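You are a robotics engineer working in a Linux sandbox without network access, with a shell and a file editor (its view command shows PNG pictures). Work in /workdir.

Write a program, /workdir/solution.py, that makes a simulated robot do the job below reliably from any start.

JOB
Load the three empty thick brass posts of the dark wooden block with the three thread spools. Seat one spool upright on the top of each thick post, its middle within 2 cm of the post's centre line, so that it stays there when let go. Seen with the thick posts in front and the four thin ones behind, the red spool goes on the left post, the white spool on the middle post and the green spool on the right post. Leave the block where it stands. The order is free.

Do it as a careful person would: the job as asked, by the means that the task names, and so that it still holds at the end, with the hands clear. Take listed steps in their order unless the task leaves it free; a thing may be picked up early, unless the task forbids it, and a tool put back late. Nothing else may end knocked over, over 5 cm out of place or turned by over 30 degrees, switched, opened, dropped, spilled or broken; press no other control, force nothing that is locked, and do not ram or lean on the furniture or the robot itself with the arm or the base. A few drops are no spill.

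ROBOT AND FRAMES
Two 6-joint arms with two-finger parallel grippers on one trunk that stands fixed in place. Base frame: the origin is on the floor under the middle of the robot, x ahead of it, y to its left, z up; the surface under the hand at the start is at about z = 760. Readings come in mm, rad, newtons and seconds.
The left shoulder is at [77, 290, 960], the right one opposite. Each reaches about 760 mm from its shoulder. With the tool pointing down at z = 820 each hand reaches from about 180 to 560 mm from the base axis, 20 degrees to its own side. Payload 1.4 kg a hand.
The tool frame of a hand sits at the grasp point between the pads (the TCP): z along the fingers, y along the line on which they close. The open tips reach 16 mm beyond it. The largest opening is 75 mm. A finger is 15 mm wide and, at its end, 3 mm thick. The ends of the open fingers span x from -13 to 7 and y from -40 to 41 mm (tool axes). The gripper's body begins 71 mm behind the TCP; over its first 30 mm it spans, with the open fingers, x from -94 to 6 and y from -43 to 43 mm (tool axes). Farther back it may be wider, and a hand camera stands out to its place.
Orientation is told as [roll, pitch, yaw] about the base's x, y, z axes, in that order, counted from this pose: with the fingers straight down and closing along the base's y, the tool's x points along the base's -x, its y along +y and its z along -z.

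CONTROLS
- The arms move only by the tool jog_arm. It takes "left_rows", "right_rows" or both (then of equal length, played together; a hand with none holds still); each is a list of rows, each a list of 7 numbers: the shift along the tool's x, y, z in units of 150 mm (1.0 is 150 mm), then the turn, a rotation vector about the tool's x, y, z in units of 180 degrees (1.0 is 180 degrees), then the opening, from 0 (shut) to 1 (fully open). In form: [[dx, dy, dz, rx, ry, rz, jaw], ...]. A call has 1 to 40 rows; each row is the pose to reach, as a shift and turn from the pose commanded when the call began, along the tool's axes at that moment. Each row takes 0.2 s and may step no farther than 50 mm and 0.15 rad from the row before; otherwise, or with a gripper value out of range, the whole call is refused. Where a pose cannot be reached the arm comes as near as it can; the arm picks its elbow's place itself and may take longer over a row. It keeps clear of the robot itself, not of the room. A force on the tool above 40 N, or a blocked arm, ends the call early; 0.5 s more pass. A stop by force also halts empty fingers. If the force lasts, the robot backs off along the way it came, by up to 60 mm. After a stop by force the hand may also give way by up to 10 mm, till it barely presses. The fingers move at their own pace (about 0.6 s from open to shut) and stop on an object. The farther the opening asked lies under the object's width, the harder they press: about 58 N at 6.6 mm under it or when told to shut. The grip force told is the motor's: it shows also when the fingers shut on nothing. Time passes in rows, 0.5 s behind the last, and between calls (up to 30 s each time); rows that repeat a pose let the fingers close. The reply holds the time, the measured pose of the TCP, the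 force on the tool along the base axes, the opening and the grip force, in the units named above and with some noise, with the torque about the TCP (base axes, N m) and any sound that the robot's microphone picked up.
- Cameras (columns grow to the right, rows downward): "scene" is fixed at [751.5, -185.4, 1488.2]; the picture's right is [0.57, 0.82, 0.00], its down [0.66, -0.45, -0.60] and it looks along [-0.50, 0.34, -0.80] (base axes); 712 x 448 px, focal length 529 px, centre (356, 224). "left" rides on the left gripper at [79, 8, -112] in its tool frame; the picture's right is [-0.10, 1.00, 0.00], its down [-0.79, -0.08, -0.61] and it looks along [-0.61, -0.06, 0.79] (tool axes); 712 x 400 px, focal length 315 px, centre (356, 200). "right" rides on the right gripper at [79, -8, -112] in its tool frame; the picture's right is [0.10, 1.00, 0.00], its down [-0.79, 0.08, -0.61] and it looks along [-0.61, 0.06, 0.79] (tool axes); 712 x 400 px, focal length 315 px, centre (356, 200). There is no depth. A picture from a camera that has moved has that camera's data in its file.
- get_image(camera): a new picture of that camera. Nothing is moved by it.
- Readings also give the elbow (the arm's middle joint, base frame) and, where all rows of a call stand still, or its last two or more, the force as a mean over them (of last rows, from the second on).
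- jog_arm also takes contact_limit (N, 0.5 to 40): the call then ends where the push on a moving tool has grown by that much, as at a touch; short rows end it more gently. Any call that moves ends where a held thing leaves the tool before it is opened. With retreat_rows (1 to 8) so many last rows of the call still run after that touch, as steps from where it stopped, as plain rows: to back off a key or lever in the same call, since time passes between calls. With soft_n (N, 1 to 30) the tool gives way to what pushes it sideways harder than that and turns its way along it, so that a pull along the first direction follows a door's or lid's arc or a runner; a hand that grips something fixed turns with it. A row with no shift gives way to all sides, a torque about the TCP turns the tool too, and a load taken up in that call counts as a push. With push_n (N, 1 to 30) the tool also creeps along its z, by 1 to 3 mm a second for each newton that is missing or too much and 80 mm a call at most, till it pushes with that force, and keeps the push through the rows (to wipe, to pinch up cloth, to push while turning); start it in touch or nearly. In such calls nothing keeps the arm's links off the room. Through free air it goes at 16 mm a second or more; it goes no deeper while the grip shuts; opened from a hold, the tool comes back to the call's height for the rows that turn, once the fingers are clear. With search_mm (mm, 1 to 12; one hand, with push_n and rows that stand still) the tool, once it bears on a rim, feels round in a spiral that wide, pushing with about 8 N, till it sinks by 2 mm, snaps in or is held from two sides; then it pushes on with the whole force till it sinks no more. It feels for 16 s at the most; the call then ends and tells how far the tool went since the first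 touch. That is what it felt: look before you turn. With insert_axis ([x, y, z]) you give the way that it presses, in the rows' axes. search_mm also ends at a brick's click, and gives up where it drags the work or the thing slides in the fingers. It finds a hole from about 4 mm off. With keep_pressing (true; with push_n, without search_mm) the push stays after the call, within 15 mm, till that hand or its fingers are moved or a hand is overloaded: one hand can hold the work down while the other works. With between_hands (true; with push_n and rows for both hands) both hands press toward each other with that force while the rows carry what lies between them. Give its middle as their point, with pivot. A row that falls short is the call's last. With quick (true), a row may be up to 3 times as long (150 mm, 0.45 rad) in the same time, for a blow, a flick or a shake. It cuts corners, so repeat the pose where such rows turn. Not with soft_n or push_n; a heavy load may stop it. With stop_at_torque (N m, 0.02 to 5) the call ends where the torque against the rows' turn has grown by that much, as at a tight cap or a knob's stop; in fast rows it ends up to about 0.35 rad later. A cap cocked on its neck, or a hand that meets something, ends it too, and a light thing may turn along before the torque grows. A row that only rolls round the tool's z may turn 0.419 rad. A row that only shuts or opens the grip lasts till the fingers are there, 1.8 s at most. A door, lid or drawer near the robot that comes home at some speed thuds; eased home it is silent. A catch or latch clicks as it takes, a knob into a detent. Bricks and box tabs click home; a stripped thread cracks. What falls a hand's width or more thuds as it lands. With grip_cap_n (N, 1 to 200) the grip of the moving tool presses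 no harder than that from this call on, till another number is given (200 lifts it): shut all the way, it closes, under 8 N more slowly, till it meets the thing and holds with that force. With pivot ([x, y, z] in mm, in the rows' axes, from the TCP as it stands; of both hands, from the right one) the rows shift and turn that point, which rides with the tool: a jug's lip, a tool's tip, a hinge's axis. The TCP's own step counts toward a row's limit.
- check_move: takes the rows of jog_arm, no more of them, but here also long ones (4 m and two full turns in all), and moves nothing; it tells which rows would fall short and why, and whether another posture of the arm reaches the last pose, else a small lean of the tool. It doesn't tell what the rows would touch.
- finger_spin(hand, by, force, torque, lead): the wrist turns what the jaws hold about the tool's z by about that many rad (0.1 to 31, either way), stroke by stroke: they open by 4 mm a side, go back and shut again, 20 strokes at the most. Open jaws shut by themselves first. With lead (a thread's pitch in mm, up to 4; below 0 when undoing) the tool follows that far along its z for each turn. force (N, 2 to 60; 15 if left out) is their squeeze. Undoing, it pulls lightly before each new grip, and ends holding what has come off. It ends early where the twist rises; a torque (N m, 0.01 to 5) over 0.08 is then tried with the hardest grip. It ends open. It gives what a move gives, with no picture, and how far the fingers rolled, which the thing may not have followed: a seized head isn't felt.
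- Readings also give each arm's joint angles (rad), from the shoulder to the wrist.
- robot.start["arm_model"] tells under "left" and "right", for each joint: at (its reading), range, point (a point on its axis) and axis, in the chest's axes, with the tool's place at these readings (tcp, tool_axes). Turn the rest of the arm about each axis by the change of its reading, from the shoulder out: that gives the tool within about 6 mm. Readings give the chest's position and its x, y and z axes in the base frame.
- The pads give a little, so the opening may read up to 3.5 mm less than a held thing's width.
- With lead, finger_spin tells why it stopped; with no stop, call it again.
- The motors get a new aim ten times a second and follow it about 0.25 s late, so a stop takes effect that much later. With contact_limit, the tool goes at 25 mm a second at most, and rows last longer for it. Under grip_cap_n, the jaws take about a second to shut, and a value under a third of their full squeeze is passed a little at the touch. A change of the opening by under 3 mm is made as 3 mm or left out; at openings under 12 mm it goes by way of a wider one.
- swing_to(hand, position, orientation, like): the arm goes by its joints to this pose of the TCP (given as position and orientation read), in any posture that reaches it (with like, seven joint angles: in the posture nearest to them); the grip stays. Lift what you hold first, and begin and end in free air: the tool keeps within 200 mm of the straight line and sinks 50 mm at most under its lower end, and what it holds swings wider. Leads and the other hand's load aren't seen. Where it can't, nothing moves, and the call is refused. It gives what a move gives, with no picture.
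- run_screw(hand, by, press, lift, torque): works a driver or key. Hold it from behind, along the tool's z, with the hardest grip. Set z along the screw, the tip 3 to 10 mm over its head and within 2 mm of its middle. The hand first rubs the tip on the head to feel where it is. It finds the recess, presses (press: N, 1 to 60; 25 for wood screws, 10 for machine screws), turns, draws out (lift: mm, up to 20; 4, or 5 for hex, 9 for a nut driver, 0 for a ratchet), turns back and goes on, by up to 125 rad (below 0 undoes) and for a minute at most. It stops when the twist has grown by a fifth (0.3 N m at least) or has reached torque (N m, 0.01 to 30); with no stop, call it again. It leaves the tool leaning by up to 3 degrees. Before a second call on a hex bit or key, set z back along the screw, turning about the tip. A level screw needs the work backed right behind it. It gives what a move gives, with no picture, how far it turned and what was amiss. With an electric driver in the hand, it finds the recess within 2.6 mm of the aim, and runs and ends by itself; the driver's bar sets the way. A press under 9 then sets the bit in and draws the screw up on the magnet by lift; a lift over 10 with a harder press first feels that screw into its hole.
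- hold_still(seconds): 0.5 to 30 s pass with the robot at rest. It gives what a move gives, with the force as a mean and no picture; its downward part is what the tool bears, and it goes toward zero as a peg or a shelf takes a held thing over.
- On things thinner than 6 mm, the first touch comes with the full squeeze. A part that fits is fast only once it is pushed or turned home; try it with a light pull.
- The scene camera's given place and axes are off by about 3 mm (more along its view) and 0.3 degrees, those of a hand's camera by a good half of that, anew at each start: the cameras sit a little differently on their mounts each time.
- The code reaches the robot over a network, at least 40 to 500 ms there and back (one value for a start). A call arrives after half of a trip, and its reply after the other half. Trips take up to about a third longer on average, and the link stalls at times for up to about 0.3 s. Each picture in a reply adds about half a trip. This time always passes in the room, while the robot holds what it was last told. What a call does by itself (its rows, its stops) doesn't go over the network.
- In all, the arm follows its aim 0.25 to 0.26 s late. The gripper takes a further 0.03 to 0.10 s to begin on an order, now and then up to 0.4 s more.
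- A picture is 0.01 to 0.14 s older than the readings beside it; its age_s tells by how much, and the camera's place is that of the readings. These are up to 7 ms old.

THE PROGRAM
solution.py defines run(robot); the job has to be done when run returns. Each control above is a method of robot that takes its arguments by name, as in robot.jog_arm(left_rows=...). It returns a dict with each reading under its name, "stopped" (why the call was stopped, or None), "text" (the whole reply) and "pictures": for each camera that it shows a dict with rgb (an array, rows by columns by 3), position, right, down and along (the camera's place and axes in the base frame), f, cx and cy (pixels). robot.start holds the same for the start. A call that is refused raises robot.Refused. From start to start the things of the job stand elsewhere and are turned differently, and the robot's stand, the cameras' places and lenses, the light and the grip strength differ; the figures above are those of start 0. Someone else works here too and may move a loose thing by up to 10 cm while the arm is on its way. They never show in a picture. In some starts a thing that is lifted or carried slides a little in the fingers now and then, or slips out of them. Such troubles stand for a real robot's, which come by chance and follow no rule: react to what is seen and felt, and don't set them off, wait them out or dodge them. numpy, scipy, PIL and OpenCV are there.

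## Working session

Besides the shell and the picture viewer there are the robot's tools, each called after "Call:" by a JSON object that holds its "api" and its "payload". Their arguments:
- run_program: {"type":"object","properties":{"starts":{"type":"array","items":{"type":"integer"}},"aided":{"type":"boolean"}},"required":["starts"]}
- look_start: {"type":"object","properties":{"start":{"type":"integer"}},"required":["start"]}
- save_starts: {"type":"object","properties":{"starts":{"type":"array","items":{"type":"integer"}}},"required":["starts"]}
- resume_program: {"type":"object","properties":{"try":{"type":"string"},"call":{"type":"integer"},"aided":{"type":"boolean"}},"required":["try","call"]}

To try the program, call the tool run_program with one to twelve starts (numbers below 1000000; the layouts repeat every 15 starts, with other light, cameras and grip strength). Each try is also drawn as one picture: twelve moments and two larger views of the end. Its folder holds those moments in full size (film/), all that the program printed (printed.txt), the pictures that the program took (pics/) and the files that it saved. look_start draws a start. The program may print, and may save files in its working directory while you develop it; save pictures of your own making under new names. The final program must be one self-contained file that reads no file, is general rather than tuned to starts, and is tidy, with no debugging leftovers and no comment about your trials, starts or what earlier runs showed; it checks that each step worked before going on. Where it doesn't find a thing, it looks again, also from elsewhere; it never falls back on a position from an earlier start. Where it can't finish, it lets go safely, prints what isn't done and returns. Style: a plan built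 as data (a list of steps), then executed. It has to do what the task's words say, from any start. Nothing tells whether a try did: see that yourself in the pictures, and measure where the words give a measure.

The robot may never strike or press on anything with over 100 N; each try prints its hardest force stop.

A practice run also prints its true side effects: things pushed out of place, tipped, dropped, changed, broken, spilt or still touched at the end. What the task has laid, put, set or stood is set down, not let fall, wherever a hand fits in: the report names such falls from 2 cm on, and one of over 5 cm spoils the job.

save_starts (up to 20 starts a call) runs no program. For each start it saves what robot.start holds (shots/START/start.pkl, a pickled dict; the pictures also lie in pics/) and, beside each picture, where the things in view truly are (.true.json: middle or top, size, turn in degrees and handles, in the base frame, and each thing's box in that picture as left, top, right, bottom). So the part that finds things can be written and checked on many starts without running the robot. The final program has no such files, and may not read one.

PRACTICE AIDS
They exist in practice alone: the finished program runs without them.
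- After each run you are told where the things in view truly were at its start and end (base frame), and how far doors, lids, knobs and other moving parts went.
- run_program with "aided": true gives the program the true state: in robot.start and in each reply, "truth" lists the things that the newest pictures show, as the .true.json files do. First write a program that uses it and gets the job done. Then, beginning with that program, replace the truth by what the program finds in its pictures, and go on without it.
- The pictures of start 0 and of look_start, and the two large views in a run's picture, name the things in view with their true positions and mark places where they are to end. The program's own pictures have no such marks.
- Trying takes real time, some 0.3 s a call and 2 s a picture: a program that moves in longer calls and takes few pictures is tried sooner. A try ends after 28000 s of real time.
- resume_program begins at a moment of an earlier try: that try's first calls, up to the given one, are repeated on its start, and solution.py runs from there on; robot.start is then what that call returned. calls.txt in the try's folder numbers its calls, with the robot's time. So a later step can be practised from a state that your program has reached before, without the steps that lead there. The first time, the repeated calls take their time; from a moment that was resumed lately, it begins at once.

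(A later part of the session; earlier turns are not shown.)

View /tmp/m.png

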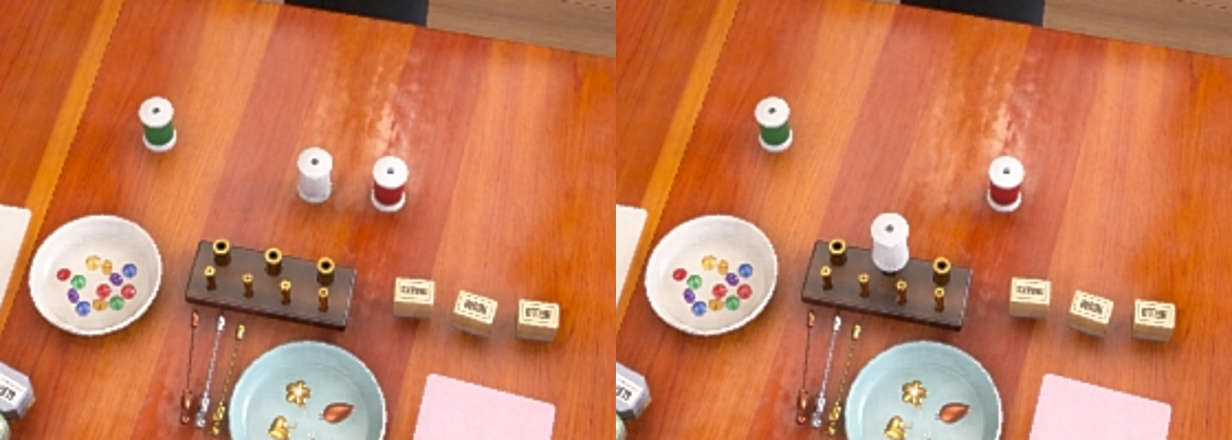

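```bash
cd /workdir; ls; ls dev; wc -l dev/p*.py dev/dbg.py; cat dev/p1_vision.py
```

```text
dev
ov.py
pics
runs
shots
solution.py
start0
z.py
a1.py
a2.py
a3.py
a4.py
an1.py
an2.py
an3.py
an4.py
build.sh
c1.py
c2.py
c3.py
calib.py
dbg.py
f1.py
kin.py
lib0.py
mont.py
ov.py
p1_v1.bak
p1_vision.py
p2_arm.py
p3_job.py
p3_v1.bak
replay.py
t_hole.py
t_lying.py
t_plan.py
t_scene.py
vis.py
whole.py
  540 dev/p1_vision.py
  215 dev/p2_arm.py
  490 dev/p3_job.py
   82 dev/dbg.py
 1327 total
"""Seat the three thread spools on the thick brass posts of the wooden block.

A spool is more than twice as wide as the post that it has to balance on, and the arms' readings
are off by more than that leaves room for. So the scene camera only tells roughly where things are.
Every grip and every set-down is then steered by the hand's own camera, by fitting the outlines of
the spool and of the block to its picture. Lengths are in mm, angles in rad, poses are 4x4 matrices.
"""
from collections import namedtuple

import cv2
import numpy as np
from scipy.spatial.transform import Rotation

TABLE_Z = 760.0
WORK_AREA = ((190.0, 720.0), (-420.0, 420.0))
MAP_CELL = 2.0

# The block's frame: origin under its middle, x from the thick posts to the thin ones, y to the left.
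BLOCK_HALF = np.array([25.5, 64.6, 0.0])
BLOCK_HEIGHT, BLOCK_FILLET = 13.3, 2.5
Tube = namedtuple("Tube", "x y radius bore top")
POST = {colour: Tube(-11.0, y, 6.2, 4.2, 36.1)
        for colour, y in (("red", 42.0), ("white", 0.0), ("green", -42.0))}
TUBES = list(POST.values()) + [Tube(14.0, y, 3.4, 1.4, 40.0) for y in (45.0, 15.0, -15.0, -45.0)]

# A spool's frame: origin in the middle of its foot, z along its axis. Only its top has a hole.
SPOOL_HEIGHT, SPOOL_RADIUS, THREAD_RADIUS, HOLE_RADIUS = 43.0, 14.1, 12.6, 3.1
FLANGE_FACE, FLANGE_BACK, THREAD_START = 0.7, 4.3, 7.0
MIDDLE = np.array([0.0, 0.0, SPOOL_HEIGHT / 2])

UP = np.array([0.0, 0.0, 1.0])
DEG = np.pi / 180


# ---------------------------------------------------------------- geometry

def unit(v):
    return v / np.maximum(np.linalg.norm(v, axis=-1, keepdims=True), 1e-9)


def direction(heading):
    return np.array([np.cos(heading), np.sin(heading), 0.0])


def heading_of(vector):
    return np.arctan2(vector[1], vector[0])


def turn(vector):
    return cv2.Rodrigues(np.array(vector, float))[0]


def turn_vector(axes):
    return cv2.Rodrigues(np.array(axes, float))[0][:, 0]


def frame(position=(0, 0, 0), axes=np.eye(3)):
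    pose = np.eye(4)
    pose[:3, :3], pose[:3, 3] = axes, position
    return pose


def inverse(pose):
    return frame(-pose[:3, :3].T @ pose[:3, 3], pose[:3, :3].T)


def apply(pose, points):
    return np.asarray(points, float) @ pose[:3, :3].T + pose[:3, 3]


def frame_along(position, z, x=(1.0, 0.0, 0.0)):
    """The frame with this z axis whose x axis is as near to the given one as it can be."""
    y = unit(np.cross(z, x))
    return frame(position, np.column_stack([np.cross(y, unit(z)), y, unit(z)]))


def angle_between(a, b):
    return float(np.arccos(np.clip(unit(a) @ unit(b), -1, 1)))


def difference(pose, other, point=(0, 0, 0)):
    """The turn, and the shift of the given point, that lead from other to pose."""
    return np.r_[turn_vector(pose[:3, :3] @ other[:3, :3].T), apply(pose, point) - apply(other, point)]


def displaced(pose, change, point=(0, 0, 0)):
    """The pose after a turn about the given point and a shift: the reverse of difference."""
    about, axes = apply(pose, point), turn(change[:3])
    return frame(about + change[3:] - axes @ about, axes) @ pose


# ---------------------------------------------------------------- outlines of the things
# An outline is an array with a row for each sample: its place, the edge's direction, the outward
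# direction and the cue, which tells how red, green and blue change outwards (zero: in any way).

ANY_CHANGE = (0.0, 0.0, 0.0)
BRIGHTER = (0.9, 0.9, 0.0)
REDDER = (1.2, 0.0, 0.0)
WHITER = (0.0, 0.3, 0.7)
LESS_WHITE = (0.0, -0.3, -0.7)
NEAR = 280.0    # from farther off, the fine edges run together


def rim(centre, radius, cue, count):
    a = (np.arange(count) + 0.5) * 2 * np.pi / count
    cos, sin, zero = np.cos(a), np.sin(a), np.zeros(count)
    out = np.column_stack([cos, sin, zero])
    return np.column_stack([centre + radius * out, -sin, cos, zero, out, np.tile(cue, (count, 1))])


def flanks(eye, start, end, radius, cue, count, faces=()):
    """A cylinder's silhouette; with faces, only where it rounds the corner between them."""
    start, end = np.array(start, float), np.array(end, float)
    along = unit(end - start)
    sight = eye - start - along * ((eye - start) @ along)
    sine = min(radius / max(np.linalg.norm(sight), 1e-6), 0.9)
    across = np.cross(along, unit(sight)) * np.sqrt(1 - sine ** 2)
    line = start + (np.arange(count)[:, None] + 0.5) / count * (end - start)
    rows = [np.hstack([line + radius * out, np.tile(np.r_[along, out, cue], (count, 1))])
            for out in (unit(sight) * sine + across, unit(sight) * sine - across)
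            if all(out @ face > 0 for face in faces)]
    return np.vstack(rows + [np.zeros((0, 12))])


class Block:
    pivot = np.array([0.0, 0.0, 25.0])
    solids = [(t.x, t.y, t.radius, BLOCK_HEIGHT, t.top) for t in TUBES]

    @staticmethod
    def edges(eye):
        rows, near = [], np.linalg.norm(eye) < NEAR
        for t in TUBES:
            top, count = (t.x, t.y, t.top), round(3.2 * t.radius)
            rows.append(flanks(eye, (t.x, t.y, BLOCK_HEIGHT + 3), top - UP, t.radius, ANY_CHANGE, 7 if near else 5))
            if near:
                rows += [rim(top, t.bore, BRIGHTER, count), rim(top, t.radius, ANY_CHANGE, count)]
            elif t in POST.values():
                rows.append(rim(top, t.bore - 0.6, BRIGHTER, count))
        half = BLOCK_HALF - BLOCK_FILLET
        for out in np.array([(1, 0, 0), (-1, 0, 0), (0, 1, 0), (0, -1, 0)], float):
            along = np.cross(UP, out) * (half - 2)
            for z, face in ((BLOCK_HEIGHT - BLOCK_FILLET, UP), (BLOCK_FILLET, -UP)):
                middle = out * half + z * UP
                if face[2] > 0 or unit(eye - middle) @ out > 0.3:   # seen at a slant, a side mirrors the table
                    rows.append(flanks(eye, middle - along, middle + along, BLOCK_FILLET, REDDER,
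                                       round(np.linalg.norm(along) / (2.5 if near else 1.8)), (out, face)))
        return np.vstack(rows)


class Spool:
    pivot = MIDDLE
    solids = [(0, 0, SPOOL_RADIUS, FLANGE_FACE, FLANGE_BACK),
              (0, 0, THREAD_RADIUS, FLANGE_BACK, SPOOL_HEIGHT - FLANGE_BACK),
              (0, 0, SPOOL_RADIUS, SPOOL_HEIGHT - FLANGE_BACK, SPOOL_HEIGHT - FLANGE_FACE)]

    def __init__(self, colour):
        self.colour = colour

    def edges(self, eye):
        def half_rim(z, radius, cue, near):
            ring = rim((0, 0, z), radius, cue, 48)
            facing = np.sum(unit((eye - ring[:, :3]) * (1, 1, 0)) * ring[:, 6:9], 1)
            return ring[facing > 0.1] if near else ring[facing < -0.1]

        white = self.colour == "white"
        low, high = FLANGE_FACE, SPOOL_HEIGHT - FLANGE_FACE
        rows = [flanks(eye, UP * (THREAD_START + 2), UP * (SPOOL_HEIGHT - THREAD_START - 2),
                       THREAD_RADIUS, LESS_WHITE if white else ANY_CHANGE, 14),
                half_rim(low, SPOOL_RADIUS, LESS_WHITE, eye[2] > low),
                half_rim(high, SPOOL_RADIUS, LESS_WHITE, eye[2] < high)]
        if eye[2] > SPOOL_HEIGHT + 15:
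            rows.append(rim(UP * SPOOL_HEIGHT, HOLE_RADIUS, WHITER, 12))
        for end, inward in ((0.0, 1), (SPOOL_HEIGHT, -1)):
            depth = (eye[2] - end) * inward
            if not white and depth < -5:
                rows.append(half_rim(end + inward * FLANGE_BACK, SPOOL_RADIUS, LESS_WHITE, True))
            if not white and depth > 25:
                rows.append(half_rim(end + inward * THREAD_START, THREAD_RADIUS, WHITER, True))
        return np.vstack(rows)


BLOCK = Block()
SPOOL = {colour: Spool(colour) for colour in POST}


def hidden(eye, points, solids, slack):
    """Which points lie behind one of the upright cylinders, shrunk by slack."""
    ray = points - eye
    rise = np.where(np.abs(ray[:, 2]) < 1e-6, 1e-6, ray[:, 2])
    result = np.zeros(len(points), bool)
    for x, y, radius, bottom, top in solids:
        a, b = (bottom + slack - eye[2]) / rise, (top - slack - eye[2]) / rise
        first, last = np.maximum(np.minimum(a, b), 0), np.minimum(np.maximum(a, b), 1)
        axis = np.array([x, y]) - eye[:2]
        nearest = np.clip(ray[:, :2] @ axis / (np.sum(ray[:, :2] ** 2, 1) + 1e-9), first, last)
        miss = np.linalg.norm(ray[:, :2] * nearest[:, None] - axis, axis=1)
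        result |= (first < last) & (miss < radius - slack)
    return result


# ---------------------------------------------------------------- fitting outlines to pictures

Match = namedtuple("Match", "pose quality")


def spread(tilt, spin, across, height):
    """How far a pose may be from its guess: turns (degrees) and shifts, along the base's axes."""
    return np.array([tilt * DEG, tilt * DEG, spin * DEG, across, across, height])


class View:
    """A picture with its camera. `error` is how far from their true poses things may appear in it."""

    def __init__(self, picture, error):
        left, _, right = np.linalg.svd(np.array([picture[k] for k in ("right", "down", "along")], float))
        self.axes = left @ right
        self.eye = np.array(picture["position"], float)
        self.focal = picture["f"]
        self.centre = np.array([picture["cx"], picture["cy"]]) - 0.5
        self.rgb = cv2.GaussianBlur(np.asarray(picture["rgb"], np.float32), (0, 0), 0.6)
        self.soft = cv2.GaussianBlur(self.rgb, (0, 0), 1.0)
        self.size = np.array(self.rgb.shape[1::-1])
        self.blind = np.zeros(self.rgb.shape[:2], np.uint8)
        self.error = error

    def project(self, points):
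        seen = (points - self.eye) @ self.axes.T
        return seen[..., :2] / np.maximum(seen[..., 2:], 1.0) * self.focal + self.centre

    def mask(self, points):
        """Ignore the part of the picture that the convex body with these corners covers."""
        corners = np.clip(self.project(points), -5000, 5000).astype(np.int32)
        cv2.fillConvexPoly(self.blind, cv2.convexHull(corners), 1)

    def shows(self, pixels):
        inside = np.all((pixels >= 3) & (pixels < self.size - 4), axis=-1)
        index = np.clip(np.rint(pixels), 0, self.size - 1).astype(int)
        return inside & (self.blind[index[..., 1], index[..., 0]] == 0)

    def sample(self, pixels, soft=False):
        return cv2.remap(self.soft if soft else self.rgb, pixels.astype(np.float32), None,
                         cv2.INTER_LINEAR, borderMode=cv2.BORDER_REPLICATE)

    def unhidden(self, points, others):
        keep = self.shows(self.project(points))
        for shape, pose in others:
            back = inverse(pose)
            keep &= ~hidden(apply(back, self.eye), apply(back, points), shape.solids, -1.0)
        return keep

    def outline(self, shape, pose, others):
        """The visible samples of a shape's outline: places, pixels, outward normals and cues."""
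        eye = apply(inverse(pose), self.eye)
        edges = shape.edges(eye)
        edges = edges[~hidden(eye, edges[:, :3], shape.solids, 0.3)]
        edges = edges[self.unhidden(apply(pose, edges[:, :3]), others)]
        points = apply(pose, edges[:, :3])
        pixels = self.project(points)
        along, out = (self.project(points + 0.1 * edges[:, k:k + 3] @ pose[:3, :3].T) - pixels for k in (3, 6))
        normals = unit(along)[:, ::-1] * (1, -1)
        normals *= np.sign(np.sum(normals * out, 1))[:, None]
        return points, pixels, normals, edges[:, 9:]

    def nearest_edges(self, pixels, normals, cues, reach):
        """For each sample, how far along its normal the best edge lies, and how distinct that is."""
        steps = np.arange(-reach - 1.5, reach + 1.6, 0.5)
        profile = self.sample(pixels[:, None] + steps[:, None] * normals[:, None])
        strength = edge_strength(profile[:, 4:] - profile[:, :-4], cues)
        before, here, after, steps = strength[:, :-2], strength[:, 1:-1], strength[:, 2:], steps[3:-3]
        merit = ((here >= before) & (here > after)) * np.tanh(here / 50) * np.exp(-0.75 * (steps / reach) ** 2)
        best = np.arange(len(pixels)), np.argmax(merit, 1)
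        a, b, c = before[best], here[best], after[best]
        shift = steps[best[1]] + 0.25 * np.clip((c - a) / np.maximum(2 * b - a - c, 1e-6), -1, 1)
        return shift, (merit[best] > 0) * np.tanh(np.maximum(b - 4, 0) / 25)

    def fit(self, shape, start, guess, freedom, others=()):
        """Pull the outline onto the picture's edges. The quality is the share of it that meets one."""
        pose, stiffness = start, freedom ** -2.0
        for reach in (5, 4, 3, 2, 2, 2) if np.linalg.norm(start[:3, 3] - self.eye) < NEAR else (2.5, 2, 2, 2):
            points, pixels, normals, cues = self.outline(shape, pose, others)
            if len(points) < 30:
                return Match(pose, 0.0)
            shift, weight = self.nearest_edges(pixels, normals, cues, reach)
            slope = np.column_stack([10 * np.sum(normals * (self.project(points + 0.1 * axis) - pixels), 1)
                                     for axis in np.eye(3)])
            slope = np.hstack([np.cross(points - apply(pose, shape.pivot), slope), slope])
            pull, change = stiffness * difference(pose, guess, shape.pivot), np.zeros(6)
            for scale in (reach / 2, reach / 3, reach / 4):
                weighted = slope.T * weight / (1 + ((shift - slope @ change) / scale) ** 2) ** 2
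                change = np.linalg.solve(weighted @ slope + np.diag(stiffness), weighted @ shift - pull)
            pose = displaced(pose, change, shape.pivot)
        return Match(pose, float(np.mean(weight / (1 + ((shift - slope @ change) / 0.8) ** 2))))

    def slide(self, shape, pose, distance, others=(), count=2):
        """The best places for the outline when it is slid across the picture by up to distance."""
        points, pixels, normals, cues = (a[::2] for a in self.outline(shape, pose, others))
        if len(points) < 15:
            return []
        scale = (points.mean(0) - self.eye) @ self.axes[2] / self.focal
        stride = 1.5 if scale < 1 else 1.0
        steps = np.arange(-round(distance / scale / stride), round(distance / scale / stride) + 1) * stride
        grid = np.stack(np.meshgrid(steps, steps), -1).reshape(-1, 2)
        at, out = pixels[:, None] + grid, 1.5 * normals[:, None]
        strength = edge_strength(self.sample(at + out, True) - self.sample(at - out, True), cues)
        score = np.tanh(strength / 40).mean(0).reshape(len(steps), -1).astype(np.float32)
        peaks = np.flatnonzero(score == cv2.dilate(score, np.ones((5, 5))))
        return [Match(frame(grid[k] @ self.axes[:2] * scale) @ pose, score.flat[k])
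                for k in peaks[np.argsort(-score.flat[peaks])][:count]]

    def locate(self, shape, guess, freedom, distance, others=(), starts=None, fits=3):
        """The best match near the guess, searched for from the starts (or at three depths)."""
        if starts is None:
            sight = unit(apply(guess, shape.pivot) - self.eye)
            starts = [frame(sight * distance * k) @ guess for k in (0, -0.6, 0.6)]
        rough = [m for start in starts for m in self.slide(shape, start, distance, others)]
        rough = sorted(rough, key=lambda m: -m.quality)[:fits]
        return best_of(self.fit(shape, m.pose, guess, freedom, others) for m in rough)

    def from_above(self, height):
        """The level plane at this height over the work area, as maps: places, colours, validity."""
        x, y = np.meshgrid(*(np.arange(*limits, MAP_CELL) for limits in WORK_AREA), indexing="ij")
        places = np.dstack([x, y, np.full_like(x, TABLE_Z + height)])
        pixels = self.project(places)
        return places, self.sample(pixels), self.shows(pixels)


def edge_strength(step, cues):
    signed = np.einsum("nkc,nc->nk", step, cues.astype(np.float32))
    return np.where(cues.any(1)[:, None], signed, 0.7 * np.sqrt(np.einsum("nkc,nkc->nk", step, step)))


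def best_of(matches):
    return max(matches, key=lambda m: m.quality, default=Match(None, 0.0))


# ---------------------------------------------------------------- finding things on the table

SCENE_ERROR = spread(0.3, 0.5, 5, 0.5)
HAND_ERROR = spread(3, 3, 8, 7)

# The least quality of a match: in a search of the table, and close up where the thing is expected.
BLOCK_FOUND, BLOCK_NEAR = 0.56, 0.33
SPOOL_FOUND, SPOOL_NEAR, SPOOL_HELD = 0.6, 0.42, 0.3


def strongest(score, count, apart):
    """The indices of the highest cells of a map that lie at least `apart` cells from each other."""
    score, cells = score.astype(np.float32), []
    for _ in range(count):
        cells.append(np.unravel_index(np.argmax(score), score.shape))
        cv2.circle(score, (int(cells[-1][1]), int(cells[-1][0])), apart, -np.inf, -1)
    return cells


def contrast(image, inner, outer):
    """A map's mean over the inner cells minus its mean over the outer ones, about every cell."""
    kernel = (inner / inner.sum() - outer / outer.sum()).astype(np.float32)
    return cv2.filter2D(image.astype(np.float32), -1, kernel, borderType=cv2.BORDER_REPLICATE)


def offsets(reach, yaw=0.0):
    """The x and y offsets of the map cells round a middle one, along axes that are turned by yaw."""
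    x, y = np.meshgrid(*[np.arange(-reach, reach + 1, MAP_CELL)] * 2, indexing="ij")
    return x * np.cos(yaw) + y * np.sin(yaw), y * np.cos(yaw) - x * np.sin(yaw)


def woodiness(rgb):
    """1 for the table's bare orange wood, 0 for what is grey, dark or of another colour."""
    red, green, blue = np.moveaxis(rgb, -1, 0)
    return np.clip((red - blue - 50) / 60, 0, 1) * np.clip((green - blue + 2) / 12, 0, 1)


def find_block(view, last=None, seated=()):
    """The block's pose, or None. Unless it is still where it last was, the table is searched for dull
    oblongs, and the block is told from the others by its posts and by the spools that it carries."""
    def match_at(guess, freedom, distance, angles=(0,)):
        starts = [guess @ frame(axes=turn(UP * angle * DEG)) for angle in angles]
        load = [(SPOOL[colour], on_post(guess, colour)) for colour in seated]
        return view.locate(BLOCK, guess, freedom, distance, load, starts, 2)

    if last is not None:
        match = match_at(last, view.error, 5)
        LAST_Q['last'] = round(match.quality, 2)
        if match.quality > BLOCK_NEAR and np.all(np.abs(difference(match.pose, last)) < spread(2, 2, 3, 3)):
            return match.pose
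    places, rgb, valid = view.from_above(BLOCK_HEIGHT)
    dull = np.where(valid, (1 - woodiness(rgb)) * np.clip((200 - rgb.min(-1)) / 60, 0, 1), 0.5)
    yaws, scores = np.arange(0, 180, 7.5) * DEG, []
    for yaw in yaws:
        x, y = offsets(88, yaw)
        beyond = np.maximum(np.abs(x) - BLOCK_HALF[0], np.abs(y) - BLOCK_HALF[1])
        scores.append(contrast(dull, beyond < 0, (beyond > 5) & (beyond < 18)))
    yaw_at = yaws[np.argmax(scores, 0)]
    guesses = [standing_at(places[cell]) @ frame(axes=turn(UP * (yaw_at[cell] + about)))
               for cell in strongest(np.max(scores, 0), 5, 25) for about in (0, np.pi)]
    freedom = np.maximum(view.error, spread(0, 10, 15, 0))
    matches = [match_at(guess, freedom, 16, (-8, -4, 0, 4, 8)) for guess in guesses]
    matches = [Match(pose, quality + 0.12 * sum(is_seated(view, pose, colour) for colour in seated))
               for pose, quality in matches if quality > BLOCK_NEAR]
    LAST_Q['block'] = sorted(round(m.quality, 2) for m in matches)[::-1][:4]
    best = best_of(matches)
    return best.pose if best.quality > BLOCK_FOUND else None


def upright(spool):
    return spool[2, 2] > 0.7


def lies(spool):
    return abs(spool[2, 2]) < 0.7


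def spool_colour(view, pose, others=()):
    """The colour of the thread of a spool at this pose, or None if that doesn't look like a spool."""
    eye = apply(inverse(pose), view.eye)

    def colours(heights, radius):
        rings = np.vstack([rim(UP * z, radius, ANY_CHANGE, 32) for z in heights])
        facing = np.sum(unit((eye - rings[:, :3]) * (1, 1, 0)) * rings[:, 6:9], 1) > 0.6
        points = rings[(facing | (radius < THREAD_RADIUS)) & ~hidden(eye, rings[:, :3], Spool.solids, 0.1), :3]
        points = apply(pose, points)
        points = points[view.unhidden(points, others)]
        return view.sample(view.project(points)[None])[0] if len(points) > 5 else None

    thread = colours(np.linspace(THREAD_START + 3, SPOOL_HEIGHT - THREAD_START - 5, 6), THREAD_RADIUS)
    flange = None if lies(pose) else colours((0.0, SPOOL_HEIGHT), 8.5)
    if flange is None:
        flange = colours((2.0, 3.0, SPOOL_HEIGHT - 3.0, SPOOL_HEIGHT - 2.0), SPOOL_RADIUS)
    if thread is None or flange is None:
        return None
    white = np.median(flange[flange.min(1) >= np.median(flange.min(1))], 0)
    if white.min() < 0.75 * white.max() or white.max() < 100:
        return None
    red, green, blue = (thread / white).T
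    LAST_Q['rgb'] = np.round(np.median(thread / white, 0).astype(float), 2).tolist()
    votes = {"red": (red > 2 * green) & (red > 0.15) & (blue > 0.5 * green),
             "green": (green > 0.7 * red) & (green > 1.45 * blue) & (red < 0.6),
             "white": (green > 0.55 * red) & (green < 1.45 * blue) & (blue > 0.2) & (red > 0.85 * green)}
    return next((colour for colour, vote in votes.items() if vote.mean() > 0.65), None)


def end_for_end(spool):
    return spool @ frame(UP * SPOOL_HEIGHT, turn((0, np.pi, 0)))


def top_direction(view, spool):
    """Which way the spool's top points, told by whether the end that faces the camera has a hole."""
    if apply(inverse(spool), view.eye)[2] < MIDDLE[2]:
        spool = end_for_end(spool)

    def brightness(*radii):
        points = np.vstack([rim(UP * SPOOL_HEIGHT, radius, ANY_CHANGE, 12)[:, :3] for radius in radii])
        return view.sample(view.project(apply(spool, points))[None])[0].mean(1)

    LAST_Q['hole'] = round(float(np.sort(brightness(1, 2, 3))[:10].mean() / np.median(brightness(6.5))), 2)
    has_hole = np.sort(brightness(1, 2, 3))[:10].mean() < 0.94 * np.median(brightness(6.5))
    return spool[:3, 2] if has_hole else -spool[:3, 2]


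def on_post(block, colour):
    post = POST[colour]
    return block @ frame((post.x, post.y, post.top))


def is_seated(view, block, colour, expected=False, others=()):
    """Whether a spool shows upright on this colour's post; unless it is expected there, in that colour."""
    post = on_post(block, colour)
    match = view.locate(SPOOL[colour], post, spread(2, 2, 3, 2), 7, others)
    LAST_Q['seated ' + colour] = round(match.quality, 2)
    return (match.quality > SPOOL_NEAR and np.all(np.abs(difference(match.pose, post)) < spread(10, 180, 10, 8))
            and (expected or spool_colour(view, match.pose, others) == colour))


def is_gone(view, spool):
    """Whether the bare table shows where the upper end of a standing spool should be."""
    pixels = view.project(rim(apply(spool, MIDDLE) + MIDDLE, 7.0, ANY_CHANGE, 12)[:, :3])
    return view.shows(pixels).all() and woodiness(view.sample(pixels[None])).mean() > 0.6


def distance_to(shape, pose, points):
    local, gaps = apply(inverse(pose), points), []
    for x, y, radius, bottom, top in shape.solids:
        beside = np.hypot(local[:, 0] - x, local[:, 1] - y) - radius
        beyond = np.maximum(bottom - local[:, 2], local[:, 2] - top)
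        gaps.append(np.hypot(np.maximum(beside, 0), np.maximum(beyond, 0)))
    if shape is BLOCK:
        gaps.append(np.linalg.norm(np.maximum(np.abs(local) - BLOCK_HALF - UP * BLOCK_HEIGHT, 0), axis=1))
    return np.min(gaps)


def standing_at(place):
    return frame((place[0], place[1], TABLE_Z))


def lying_at(place, heading):
    middle = np.array([place[0], place[1], TABLE_Z + SPOOL_RADIUS])
    return frame_along(middle - direction(heading) * MIDDLE[2], direction(heading), UP)


def find_spools(view, colours, others=()):
    """The poses of the spools of these colours that show on the table, standing or lying."""
    freedom = np.maximum(view.error, spread(0, 15, 10, 0))
    best = {colour: Match(None, SPOOL_FOUND) for colour in colours}

    def consider(starts):
        for colour in colours:
            shape = SPOOL[colour]
            slid = [(match, start) for start in starts for match in view.slide(shape, start, 12, others, 1)]
            for match, start in sorted(slid, key=lambda pair: -pair[0].quality)[:2]:
                if match.quality > 0.25 and spool_colour(view, match.pose, others) == colour:
                    sight = apply(match.pose, MIDDLE) - view.eye
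                    guess = frame(sight * (start[2, 3] - match.pose[2, 3]) / sight[2]) @ match.pose
                    match = view.fit(shape, guess, guess, freedom, others)
                    middle = apply(match.pose, [MIDDLE])
                    if (spool_colour(view, match.pose, others) == colour and
                            all(distance_to(*other, middle) > 8 for other in others)):
                        best[colour] = best_of([best[colour], match])

    # From above, a standing spool shows as a white ring, and a lying one as two white bars.
    places, rgb, valid = view.from_above(SPOOL_HEIGHT)
    radius = np.hypot(*offsets(24))
    rings = contrast(rgb.min(-1) * valid, (radius > 5) & (radius < 13), (radius > 17) & (radius < 24))
    for cell in strongest(rings, 30, 9):
        consider([standing_at(places[cell])])
    if any(match.quality < 0.75 for match in best.values()):
        # Seen along its axis, a lying spool has nearly the outline of a standing one.
        best.update({c: Match(m.pose, m.quality + 0.1) for c, m in best.items() if m.pose is not None})
        places, rgb, valid = view.from_above(1.5 * SPOOL_RADIUS)
        headings, bars = np.arange(0, 180, 15) * DEG, []
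        for x, y in (offsets(44, heading) for heading in headings):
            around = np.abs(np.maximum(np.abs(x) - MIDDLE[2], np.abs(y) - SPOOL_RADIUS) - 11) < 4
            bars.append(np.minimum(*(contrast(rgb.min(-1) * valid, (np.abs(x - end) < 3) & (np.abs(y) < 10), around)
                                     for end in (-19, 19))))
        heading_at = headings[np.argmax(bars, 0)]
        for cell in strongest(np.max(bars, 0), 30, 9):
            consider([lying_at(places[cell], heading_at[cell] + k * 15 * DEG) for k in range(-2, 3)])
    LAST_Q.update({c: round(m.quality, 2) for c, m in best.items()})
    return {colour: match.pose for colour, match in best.items() if match.pose is not None}

LAST_Q = {}
```

```bash
cd /workdir; cat dev/p2_arm.py; cat dev/dbg.py; cat dev/build.sh
```

```text
# ---------------------------------------------------------------- the arms

TOOL_DOWN = np.diag([-1.0, 1.0, -1.0])
WIDEST = 75.0
SHOULDER = 1
SLACK = np.array([4.5, 13.0, 8.0, 5.0, 6.0, 6.0]) * 1e-3   # how far each joint trails its aim
REVERSAL_COST = np.array([1.5, 2.0, 1.0, 0.6, 0.6, 0.2]) ** 2  # scatter (mm^2) from turning it back

# A finger in the tool's frame, with y counted outwards from its pad.
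FINGER = np.array([(x, y, z) for z, back, front, thick in
                   ((16, -8, 5, 3), (8, -12, 7, 4), (0, -14, 8, 5), (-10, -21, 9, 8),
                    (-20, -28, 10, 11), (-38, -45, 11, 20), (-62, -60, 12, 27))
                   for x in (back, (back + front) / 2, front) for y in (0, thick)], float)
HAND_CAMERA = np.array([79.0, 0.0, -112.0])
HOUSING = np.array([(x, y, -62) for x in (-94, -45) for y in (-65, 0, 65)] +
                   [(85 + x, y, -120 + z) for x in (-22, 22) for y in (-28, 0, 28) for z in (-22, 22)], float)


class Setback(Exception):
    """A step didn't work out. The hands are cleared, and the plan is made anew."""


def hand_axes(heading, tilt):
    """Fingers that close level and lean forwards from straight down, towards the heading."""
    return turn(UP * heading) @ turn((0, -tilt, 0)) @ TOOL_DOWN


def lifted(pose, height):
    return frame(UP * height) @ pose


def fingers(opening):
    return [(FINGER + (0, opening / 2, 0)) * (1, side, 1) for side in (1, -1)]


def between(start, end, pace):
    """Poses along the straight way from start to end, at most pace mm and 0.1 rad apart."""
    change = difference(end, start)
    count = int(max(1, np.ceil(np.linalg.norm(change[3:]) / pace), np.ceil(np.linalg.norm(change[:3]) / 0.1)))
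    return [displaced(start, change * k / count) for k in range(1, count + 1)]


class Arm:
    def __init__(self, robot, side):
        self.robot, self.side, self.sign = robot, side, 1 if side == "left" else -1
        model = robot.start["arm_model"][side]
        chest = frame(robot.start["chest position"], np.array(robot.start["chest axes"]).T)
        live = [i for i, axis in enumerate(model["axis"]) if any(axis)]
        self.points = apply(chest, np.array(model["point"])[live])
        self.axes = unit(np.array(model["axis"])[live] @ chest[:3, :3].T)
        self.crossing = np.cross(np.eye(3), self.axes[:, None])     # each axis' cross product as a matrix
        self.rest = np.array(model["at"])[live]
        self.limits = np.array(model["range"])[live]
        self.tool = chest @ frame_along(model["tcp"], np.array(model["tool_axes"][2]), model["tool_axes"][0])
        self.read(robot.start)
        self.aim = self.pose            # the pose last commanded
        self.opening = self.width       # the opening last commanded
        self.error = np.zeros(6)        # how things near the hand appear turned and shifted to its camera

    def read(self, reply):
        axes = Rotation.from_euler("xyz", reply[self.side + "_orientation"]).as_matrix() @ TOOL_DOWN
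        self.pose = frame(reply[self.side + "_position"], axes)
        self.width = reply[self.side + "_grip_width"]

    def bearing(self, place):
        """The heading from the arm's base to a place."""
        return heading_of(place - self.points[0])

    def forward(self, joints, point=(0, 0, 0)):
        """The tool's pose at these joint angles, and how each joint turns it and shifts the point."""
        chain, axes, points = np.eye(4), [], []
        angles = (joints - self.rest)[:, None, None]
        rotations = np.eye(3) + np.sin(angles) * self.crossing + (1 - np.cos(angles)) * self.crossing @ self.crossing
        for on_axis, axis, rotation in zip(self.points, self.axes, rotations):
            axes.append(chain[:3, :3] @ axis)
            points.append(apply(chain, on_axis))
            chain = chain @ frame(on_axis - rotation @ on_axis, rotation)
        pose = chain @ self.tool
        return pose, np.hstack([axes, np.cross(axes, apply(pose, point) - points)]).T

    def solve(self, pose):
        """The joint angles for a pose, elbow up, or None if it is out of reach."""
        joints = np.array([-self.sign * self.bearing(pose[:3, 3]), 0.6, 1.6, 0.5, 1.57, 0.0])
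        weights = np.array([200, 200, 200, 1, 1, 1.0])
        for _ in range(25):
            now, slope = self.forward(joints)
            miss, slope = difference(pose, now) * weights, slope * weights[:, None]
            if np.linalg.norm(miss) < 0.02:
                return joints
            step = np.linalg.solve(slope.T @ slope + 20 * np.eye(6), slope.T @ miss)
            joints, before = np.clip(joints + step / max(1, np.abs(step).max() / 0.6), *self.limits.T), joints
            if np.abs(joints - before).max() < 1e-3 and np.linalg.norm(miss) > 3:
                break
        return None

    def room(self, pose):
        """How far the joints stay from their limits, and the elbow from straight; below 0: too near."""
        joints = self.solve(pose)
        if joints is None:
            return -1.0
        return min(np.min(joints - self.limits[:, 0]) - 0.08, np.min(self.limits[:, 1] - joints) - 0.08,
                   joints[2] - 0.4)

    def route(self, goal, level):
        """Waypoints that rise to the level, cross over and come down to the goal. On the way the wrist's
        joints turn evenly from their first angles to their last, so they never meet their limits."""
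        first, last = self.solve(self.aim), self.solve(goal)
        if first is None or last is None:
            raise Setback(f"the {self.side} arm can't get there")
        start, end = (lifted(pose, max(level - pose[2, 3], 0)) for pose in (self.aim, goal))
        crossing, way = [start] + between(start, end, 28), []
        for share, pose in zip(np.linspace(0, 1, len(crossing)), crossing):
            joints = first + share * (last - first)
            for _ in range(5):
                now, slope = self.forward(joints)
                slope = slope[3:, :3]
                joints[:3] += np.linalg.solve(slope.T @ slope + 200 * np.eye(3), slope.T @ (pose - now)[:3, 3])
            way.append(self.forward(joints)[0])
        ends = self.aim, goal
        return [pose for pose in way if all(np.abs(pose - end).max() > 0.05 for end in ends)] + [goal]

    def lead(self):
        """The joint angles, and how far each joint's aim lies beyond its angle."""
        joints, aimed = self.solve(self.pose), self.solve(self.aim)
        if joints is None or aimed is None:
            raise Setback(f"the {self.side} arm is at the end of its reach")
        return joints, aimed - joints

    def play(self, poses):
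        """Command the poses one after the other. Any stop ends the move with a Setback."""
        for first in range(0, len(poses), 40):
            steps = [inverse(self.aim) @ pose for pose in poses[first:first + 40]]
            rows = [np.r_[s[:3, 3] / 150, turn_vector(s[:3, :3]) / np.pi, min(self.opening / WIDEST, 1)].tolist()
                    for s in steps]
            reply = self.robot.jog_arm(**{self.side + "_rows": rows})
            self.read(reply)
            self.aim = self.aim @ steps[-1]
            behind = difference(self.aim, self.pose)
            if reply["stopped"] or np.linalg.norm(behind[3:]) > 25 or np.linalg.norm(behind[:3]) > 4 * DEG:
                self.aim = self.pose
                raise Setback(f"the {self.side} arm stopped: {reply['stopped'] or 'it fell short'}")
        joints, lead = self.lead()
        if np.any(np.abs(lead) > 1.5 * SLACK):
            self.aim = self.forward(joints + np.clip(lead, -1.5 * SLACK, 1.5 * SLACK))[0]

    def move(self, *waypoints, pace=30.0):
        """Go through the waypoints, aiming past the last by as much as the joints will trail."""
        path = [self.aim, *waypoints]
        before, after = self.solve(path[-2]), self.solve(path[-1])
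        if before is not None and after is not None:
            path[-1] = self.forward(after + 0.7 * np.clip(after - before, -SLACK, SLACK))[0]
        self.play([pose for a, b in zip(path, path[1:]) for pose in between(a, b, pace)])

    def step_joints(self, step):
        """Turn some joints by a little, taking up their slack first, and leave the others' aims alone."""
        joints, lead = self.lead()
        push = np.sign(step) * np.maximum(np.sign(step) * lead, 0.85 * SLACK)
        self.play(between(self.aim, self.forward(joints + np.where(step == 0, lead, step + push))[0], 6.0))

    def creep(self, target, tolerance, point=(0, 0, 0)):
        """Close in on a nearby pose by the readings, with the joints that do so most surely."""
        weights = tolerance[3] / tolerance
        for _ in range(4):
            miss = difference(target, self.pose, point)
            if np.all(np.abs(miss) < tolerance):
                return
            joints, lead = self.lead()
            miss, slope = miss * weights, self.forward(joints, point)[1] * weights[:, None]
            options = []
            for pattern in range(1, 64):
                used = (pattern >> np.arange(6)) & 1
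                step = np.linalg.solve((slope * used).T @ (slope * used) + 100 * np.eye(6), (slope * used).T @ miss)
                scatter = np.where(step * lead > 0, 0.02, 0.3 * REVERSAL_COST) @ used
                options.append((np.sum((slope @ step - miss) ** 2) + scatter, step))
            self.step_joints(min(options, key=lambda option: option[0])[1])

    def shoulder_step(self, rise):
        """The step of the shoulder alone that raises the tool by this much."""
        step = np.eye(6)[SHOULDER]
        return step * rise / (self.forward(self.lead()[0])[1] @ step)[5]

    def above(self, pose, height):
        """The pose from which the tool sinks by this height into the given one."""
        return displaced(pose, self.forward(self.lead()[0])[1] @ self.shoulder_step(height))

    def sink(self, depth):
        """Lower the tool with the shoulder alone, so that it doesn't skid when it meets something."""
        self.step_joints(self.shoulder_step(-depth))

    def touch_down(self, depth):
        """Sink by this depth, then step by step until the tool no longer follows."""
        self.sink(depth)
        for _ in range(10):
            height = self.pose[2, 3]
            self.sink(3.5)
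            if height - self.pose[2, 3] < 1.2:
                return
        raise Setback(f"the {self.side} hand meets no table")

    def grip(self, opening):
        self.opening = opening
        self.play([self.aim] * 5)

    def look(self):
        view = View(self.robot.get_image(camera=self.side)["pictures"][self.side], HAND_ERROR)
        for finger in fingers(self.width):
            view.mask(apply(self.pose, finger))
        view.blind = cv2.dilate(view.blind, np.ones((7, 7), np.uint8))
        return view

    def apparent(self, pose):
        """Where a thing near the hand is expected to appear to its camera."""
        return displaced(pose, self.error)


import pickle, time as _time, traceback as _tb
np.set_printoptions(precision=1, suppress=True, linewidth=200)
_LOG, _TXT = [], []
_run = run
class _Spy:
    def __init__(s, r): s._r = r; s.start = r.start; s.Refused = r.Refused; s.truth = None; s.n = 0; s.t = 0; s.pic = None; s.armed = False
    def jog_arm(s, **k):
        key = next(iter(k)); rows = k[key]
        if s.armed and rows[0][6] == 0 and len(rows) >= 4:
            s.armed = False; at = _RNG.integers(0, len(rows))
            for r in rows[at:at + 4]: r[6] = 0.5
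            s._r.jog_arm(**k); s.n += 1; _TXT.append(f'{s.n} SABOTAGE row {at} of {len(rows)}')
            k = {key: [[0, 0, 0, 0, 0, 0, 0]] * 4}
        rep = s._r.jog_arm(**k); s.n += 1; s.t = rep['time']
        s.text = rep['text']
        if 'short' in s.text or 'reach' in s.text: _TXT.append(f"{s.n:3d} TEXT " + ' '.join(l for l in s.text.splitlines() if 'short' in l or 'reach' in l)[:400])
        if rep['stopped']: _TXT.append(f"{s.n:3d} STOP {rep['stopped']}")
        snd = [l for l in rep['text'].splitlines() if 'sound' in l.lower() or 'heard' in l.lower()]
        if snd: _TXT.append(f"{s.n:3d} {snd}")
        return rep
    def get_image(s, **k):
        rep = s._r.get_image(**k); s.n += 1; s.truth = rep.get('truth'); s.pic = rep['pictures'][k['camera']]
        return rep
    def __getattr__(s, k): s.n += 1; return getattr(s._r, k)
def _note(self, tag, **k):
    r = self.robot; o = f'{r.n:3d} t{r.t:5.1f} {tag}'
    m = k.get('match')
    if m: o += f" q{m.quality:.2f}"
    if tag == 'pick' and m.pose is not None:
        sp = spun(m.pose, k['true'][:3, 0])
        o += f" {k['colour']} {k['arm'].side} miss {apply(inverse(sp), k['arm'].pose[:3, 3]) - k['hold'][:3, 3]} err {difference(sp, k['true'])[3:]}"
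    if tag == 'near' and m.pose is not None:
        c = spool_colour(k['view'], m.pose); o += f" {k['colour']}={c} {LAST_Q.get('rgb')}"
    if tag == 'hold' and m.pose is not None:
        h = SEATING_HOLD @ inverse(self.holder.pose) @ m.pose
        o += f" w{self.holder.width} mid {apply(h, MIDDLE) - MIDDLE} lean {np.degrees(h[:2, 2])}"
    if tag in ('survey', 'after'):
        o += " " + ' '.join(f"{a.replace('seated ', 's')[:2]}{b[:2] if a == 'block' else b}" for a, b in LAST_Q.items() if a != 'rgb') + f" {[c[0] for c in self.seated]} " + ' '.join(f"{c}{apply(p, MIDDLE).round()}{'L%d' % np.degrees(heading_of(p[:3, 2])) if lies(p) else ''}" for c, p in self.spools.items() if c not in self.seated)
        if self.block is not None: o += f" block {self.block[:3, 3]}"
        LAST_Q.clear()
    if 'spool' in k: o += f" {k.get('gap')} foot {k['spool'][:3, 3]} lean {np.degrees(k['spool'][:2, 2])}"
    if 'text' in k: o += ' ' + k['text']
    if r.truth and tag in ('seat', 'after'):
        b = [t for t in r.truth if 'stand' in t['name']]
        if b:
            B = frame(np.array(b[0]['centre']) - [0, 0, 20], turn(UP * (b[0]['yaw'] + 90) * DEG))
            for t in r.truth:
                if t['name'] == 'thread spool' and t['centre'][2] > 800:
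                    p = apply(inverse(B), t['centre']); y = min((42, 0, -42), key=lambda y: abs(y - p[1]))
                    if y == POST[self.held_colour].y: o += f" TRUE{p - [-11.45, y - 0.3, 57.6]}t{t['tilt']}"
    if r.truth and tag in ('inspect', 'survey'):
        o += ''.join(f" T{t['centre']}t{t['tilt']}" for t in r.truth if t['name'] == 'thread spool' and t['tilt'] > 10)
    _TXT.append(o)
    _LOG.append(dict(tag=tag, n=r.n, pic={**{a: b for a, b in r.pic.items() if a != 'rgb'}, 'sum': int(np.asarray(r.pic['rgb'])[:3].sum())} if r.pic else None, truth=r.truth,
                     pose=m.pose if m else None, q=m.quality if m else None, colour=k.get('colour') or self.held_colour, stage=k.get('gap'),
                     others=[(getattr(s, 'colour', 'block'), p) for s, p in k.get('others', [])],
                     arms={a.side: (a.pose, a.width) for a in self.arms}, spool=k.get('spool'), block=self.block, spools=dict(self.spools)))
Job.note = _note
_play = Arm.play
def _lplay(s, poses):
    a0, j0 = s.solve(s.aim), s.solve(s.pose)
    try: _play(s, poses)
    finally: _LOG.append(dict(tag='play', n=s.robot.n, side=s.side, a0=a0, j0=j0, a1=s.solve(poses[-1]), j1=s.solve(s.pose), rows=len(poses), width=s.width))
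Arm.play = _lplay
_RNG = np.random.default_rng()
SABOTAGE = []
_seat = Job.seat
def _sseat(self, colour):
    if colour in SABOTAGE: SABOTAGE.remove(colour); self.robot.armed = True
    _seat(self, colour)
Job.seat = _sseat
_print = print
def print(*a):
    _TXT.append('>>> ' + ' '.join(map(str, a))); _print(*a)
def run(robot):
    t = _time.process_time()
    try: _run(_Spy(robot))
    finally:
        pickle.dump(_LOG, open('log.pkl', 'wb')); _TXT.append(f'cpu {_time.process_time() - t:.1f}')
        open('notes.txt', 'w').write('\n'.join(_TXT) + '\n')
cd /workdir; cat dev/p1_vision.py dev/p2_arm.py dev/p3_job.py > dev/whole.py; cat dev/whole.py dev/dbg.py > solution.py; python3 -c "import solution"
```

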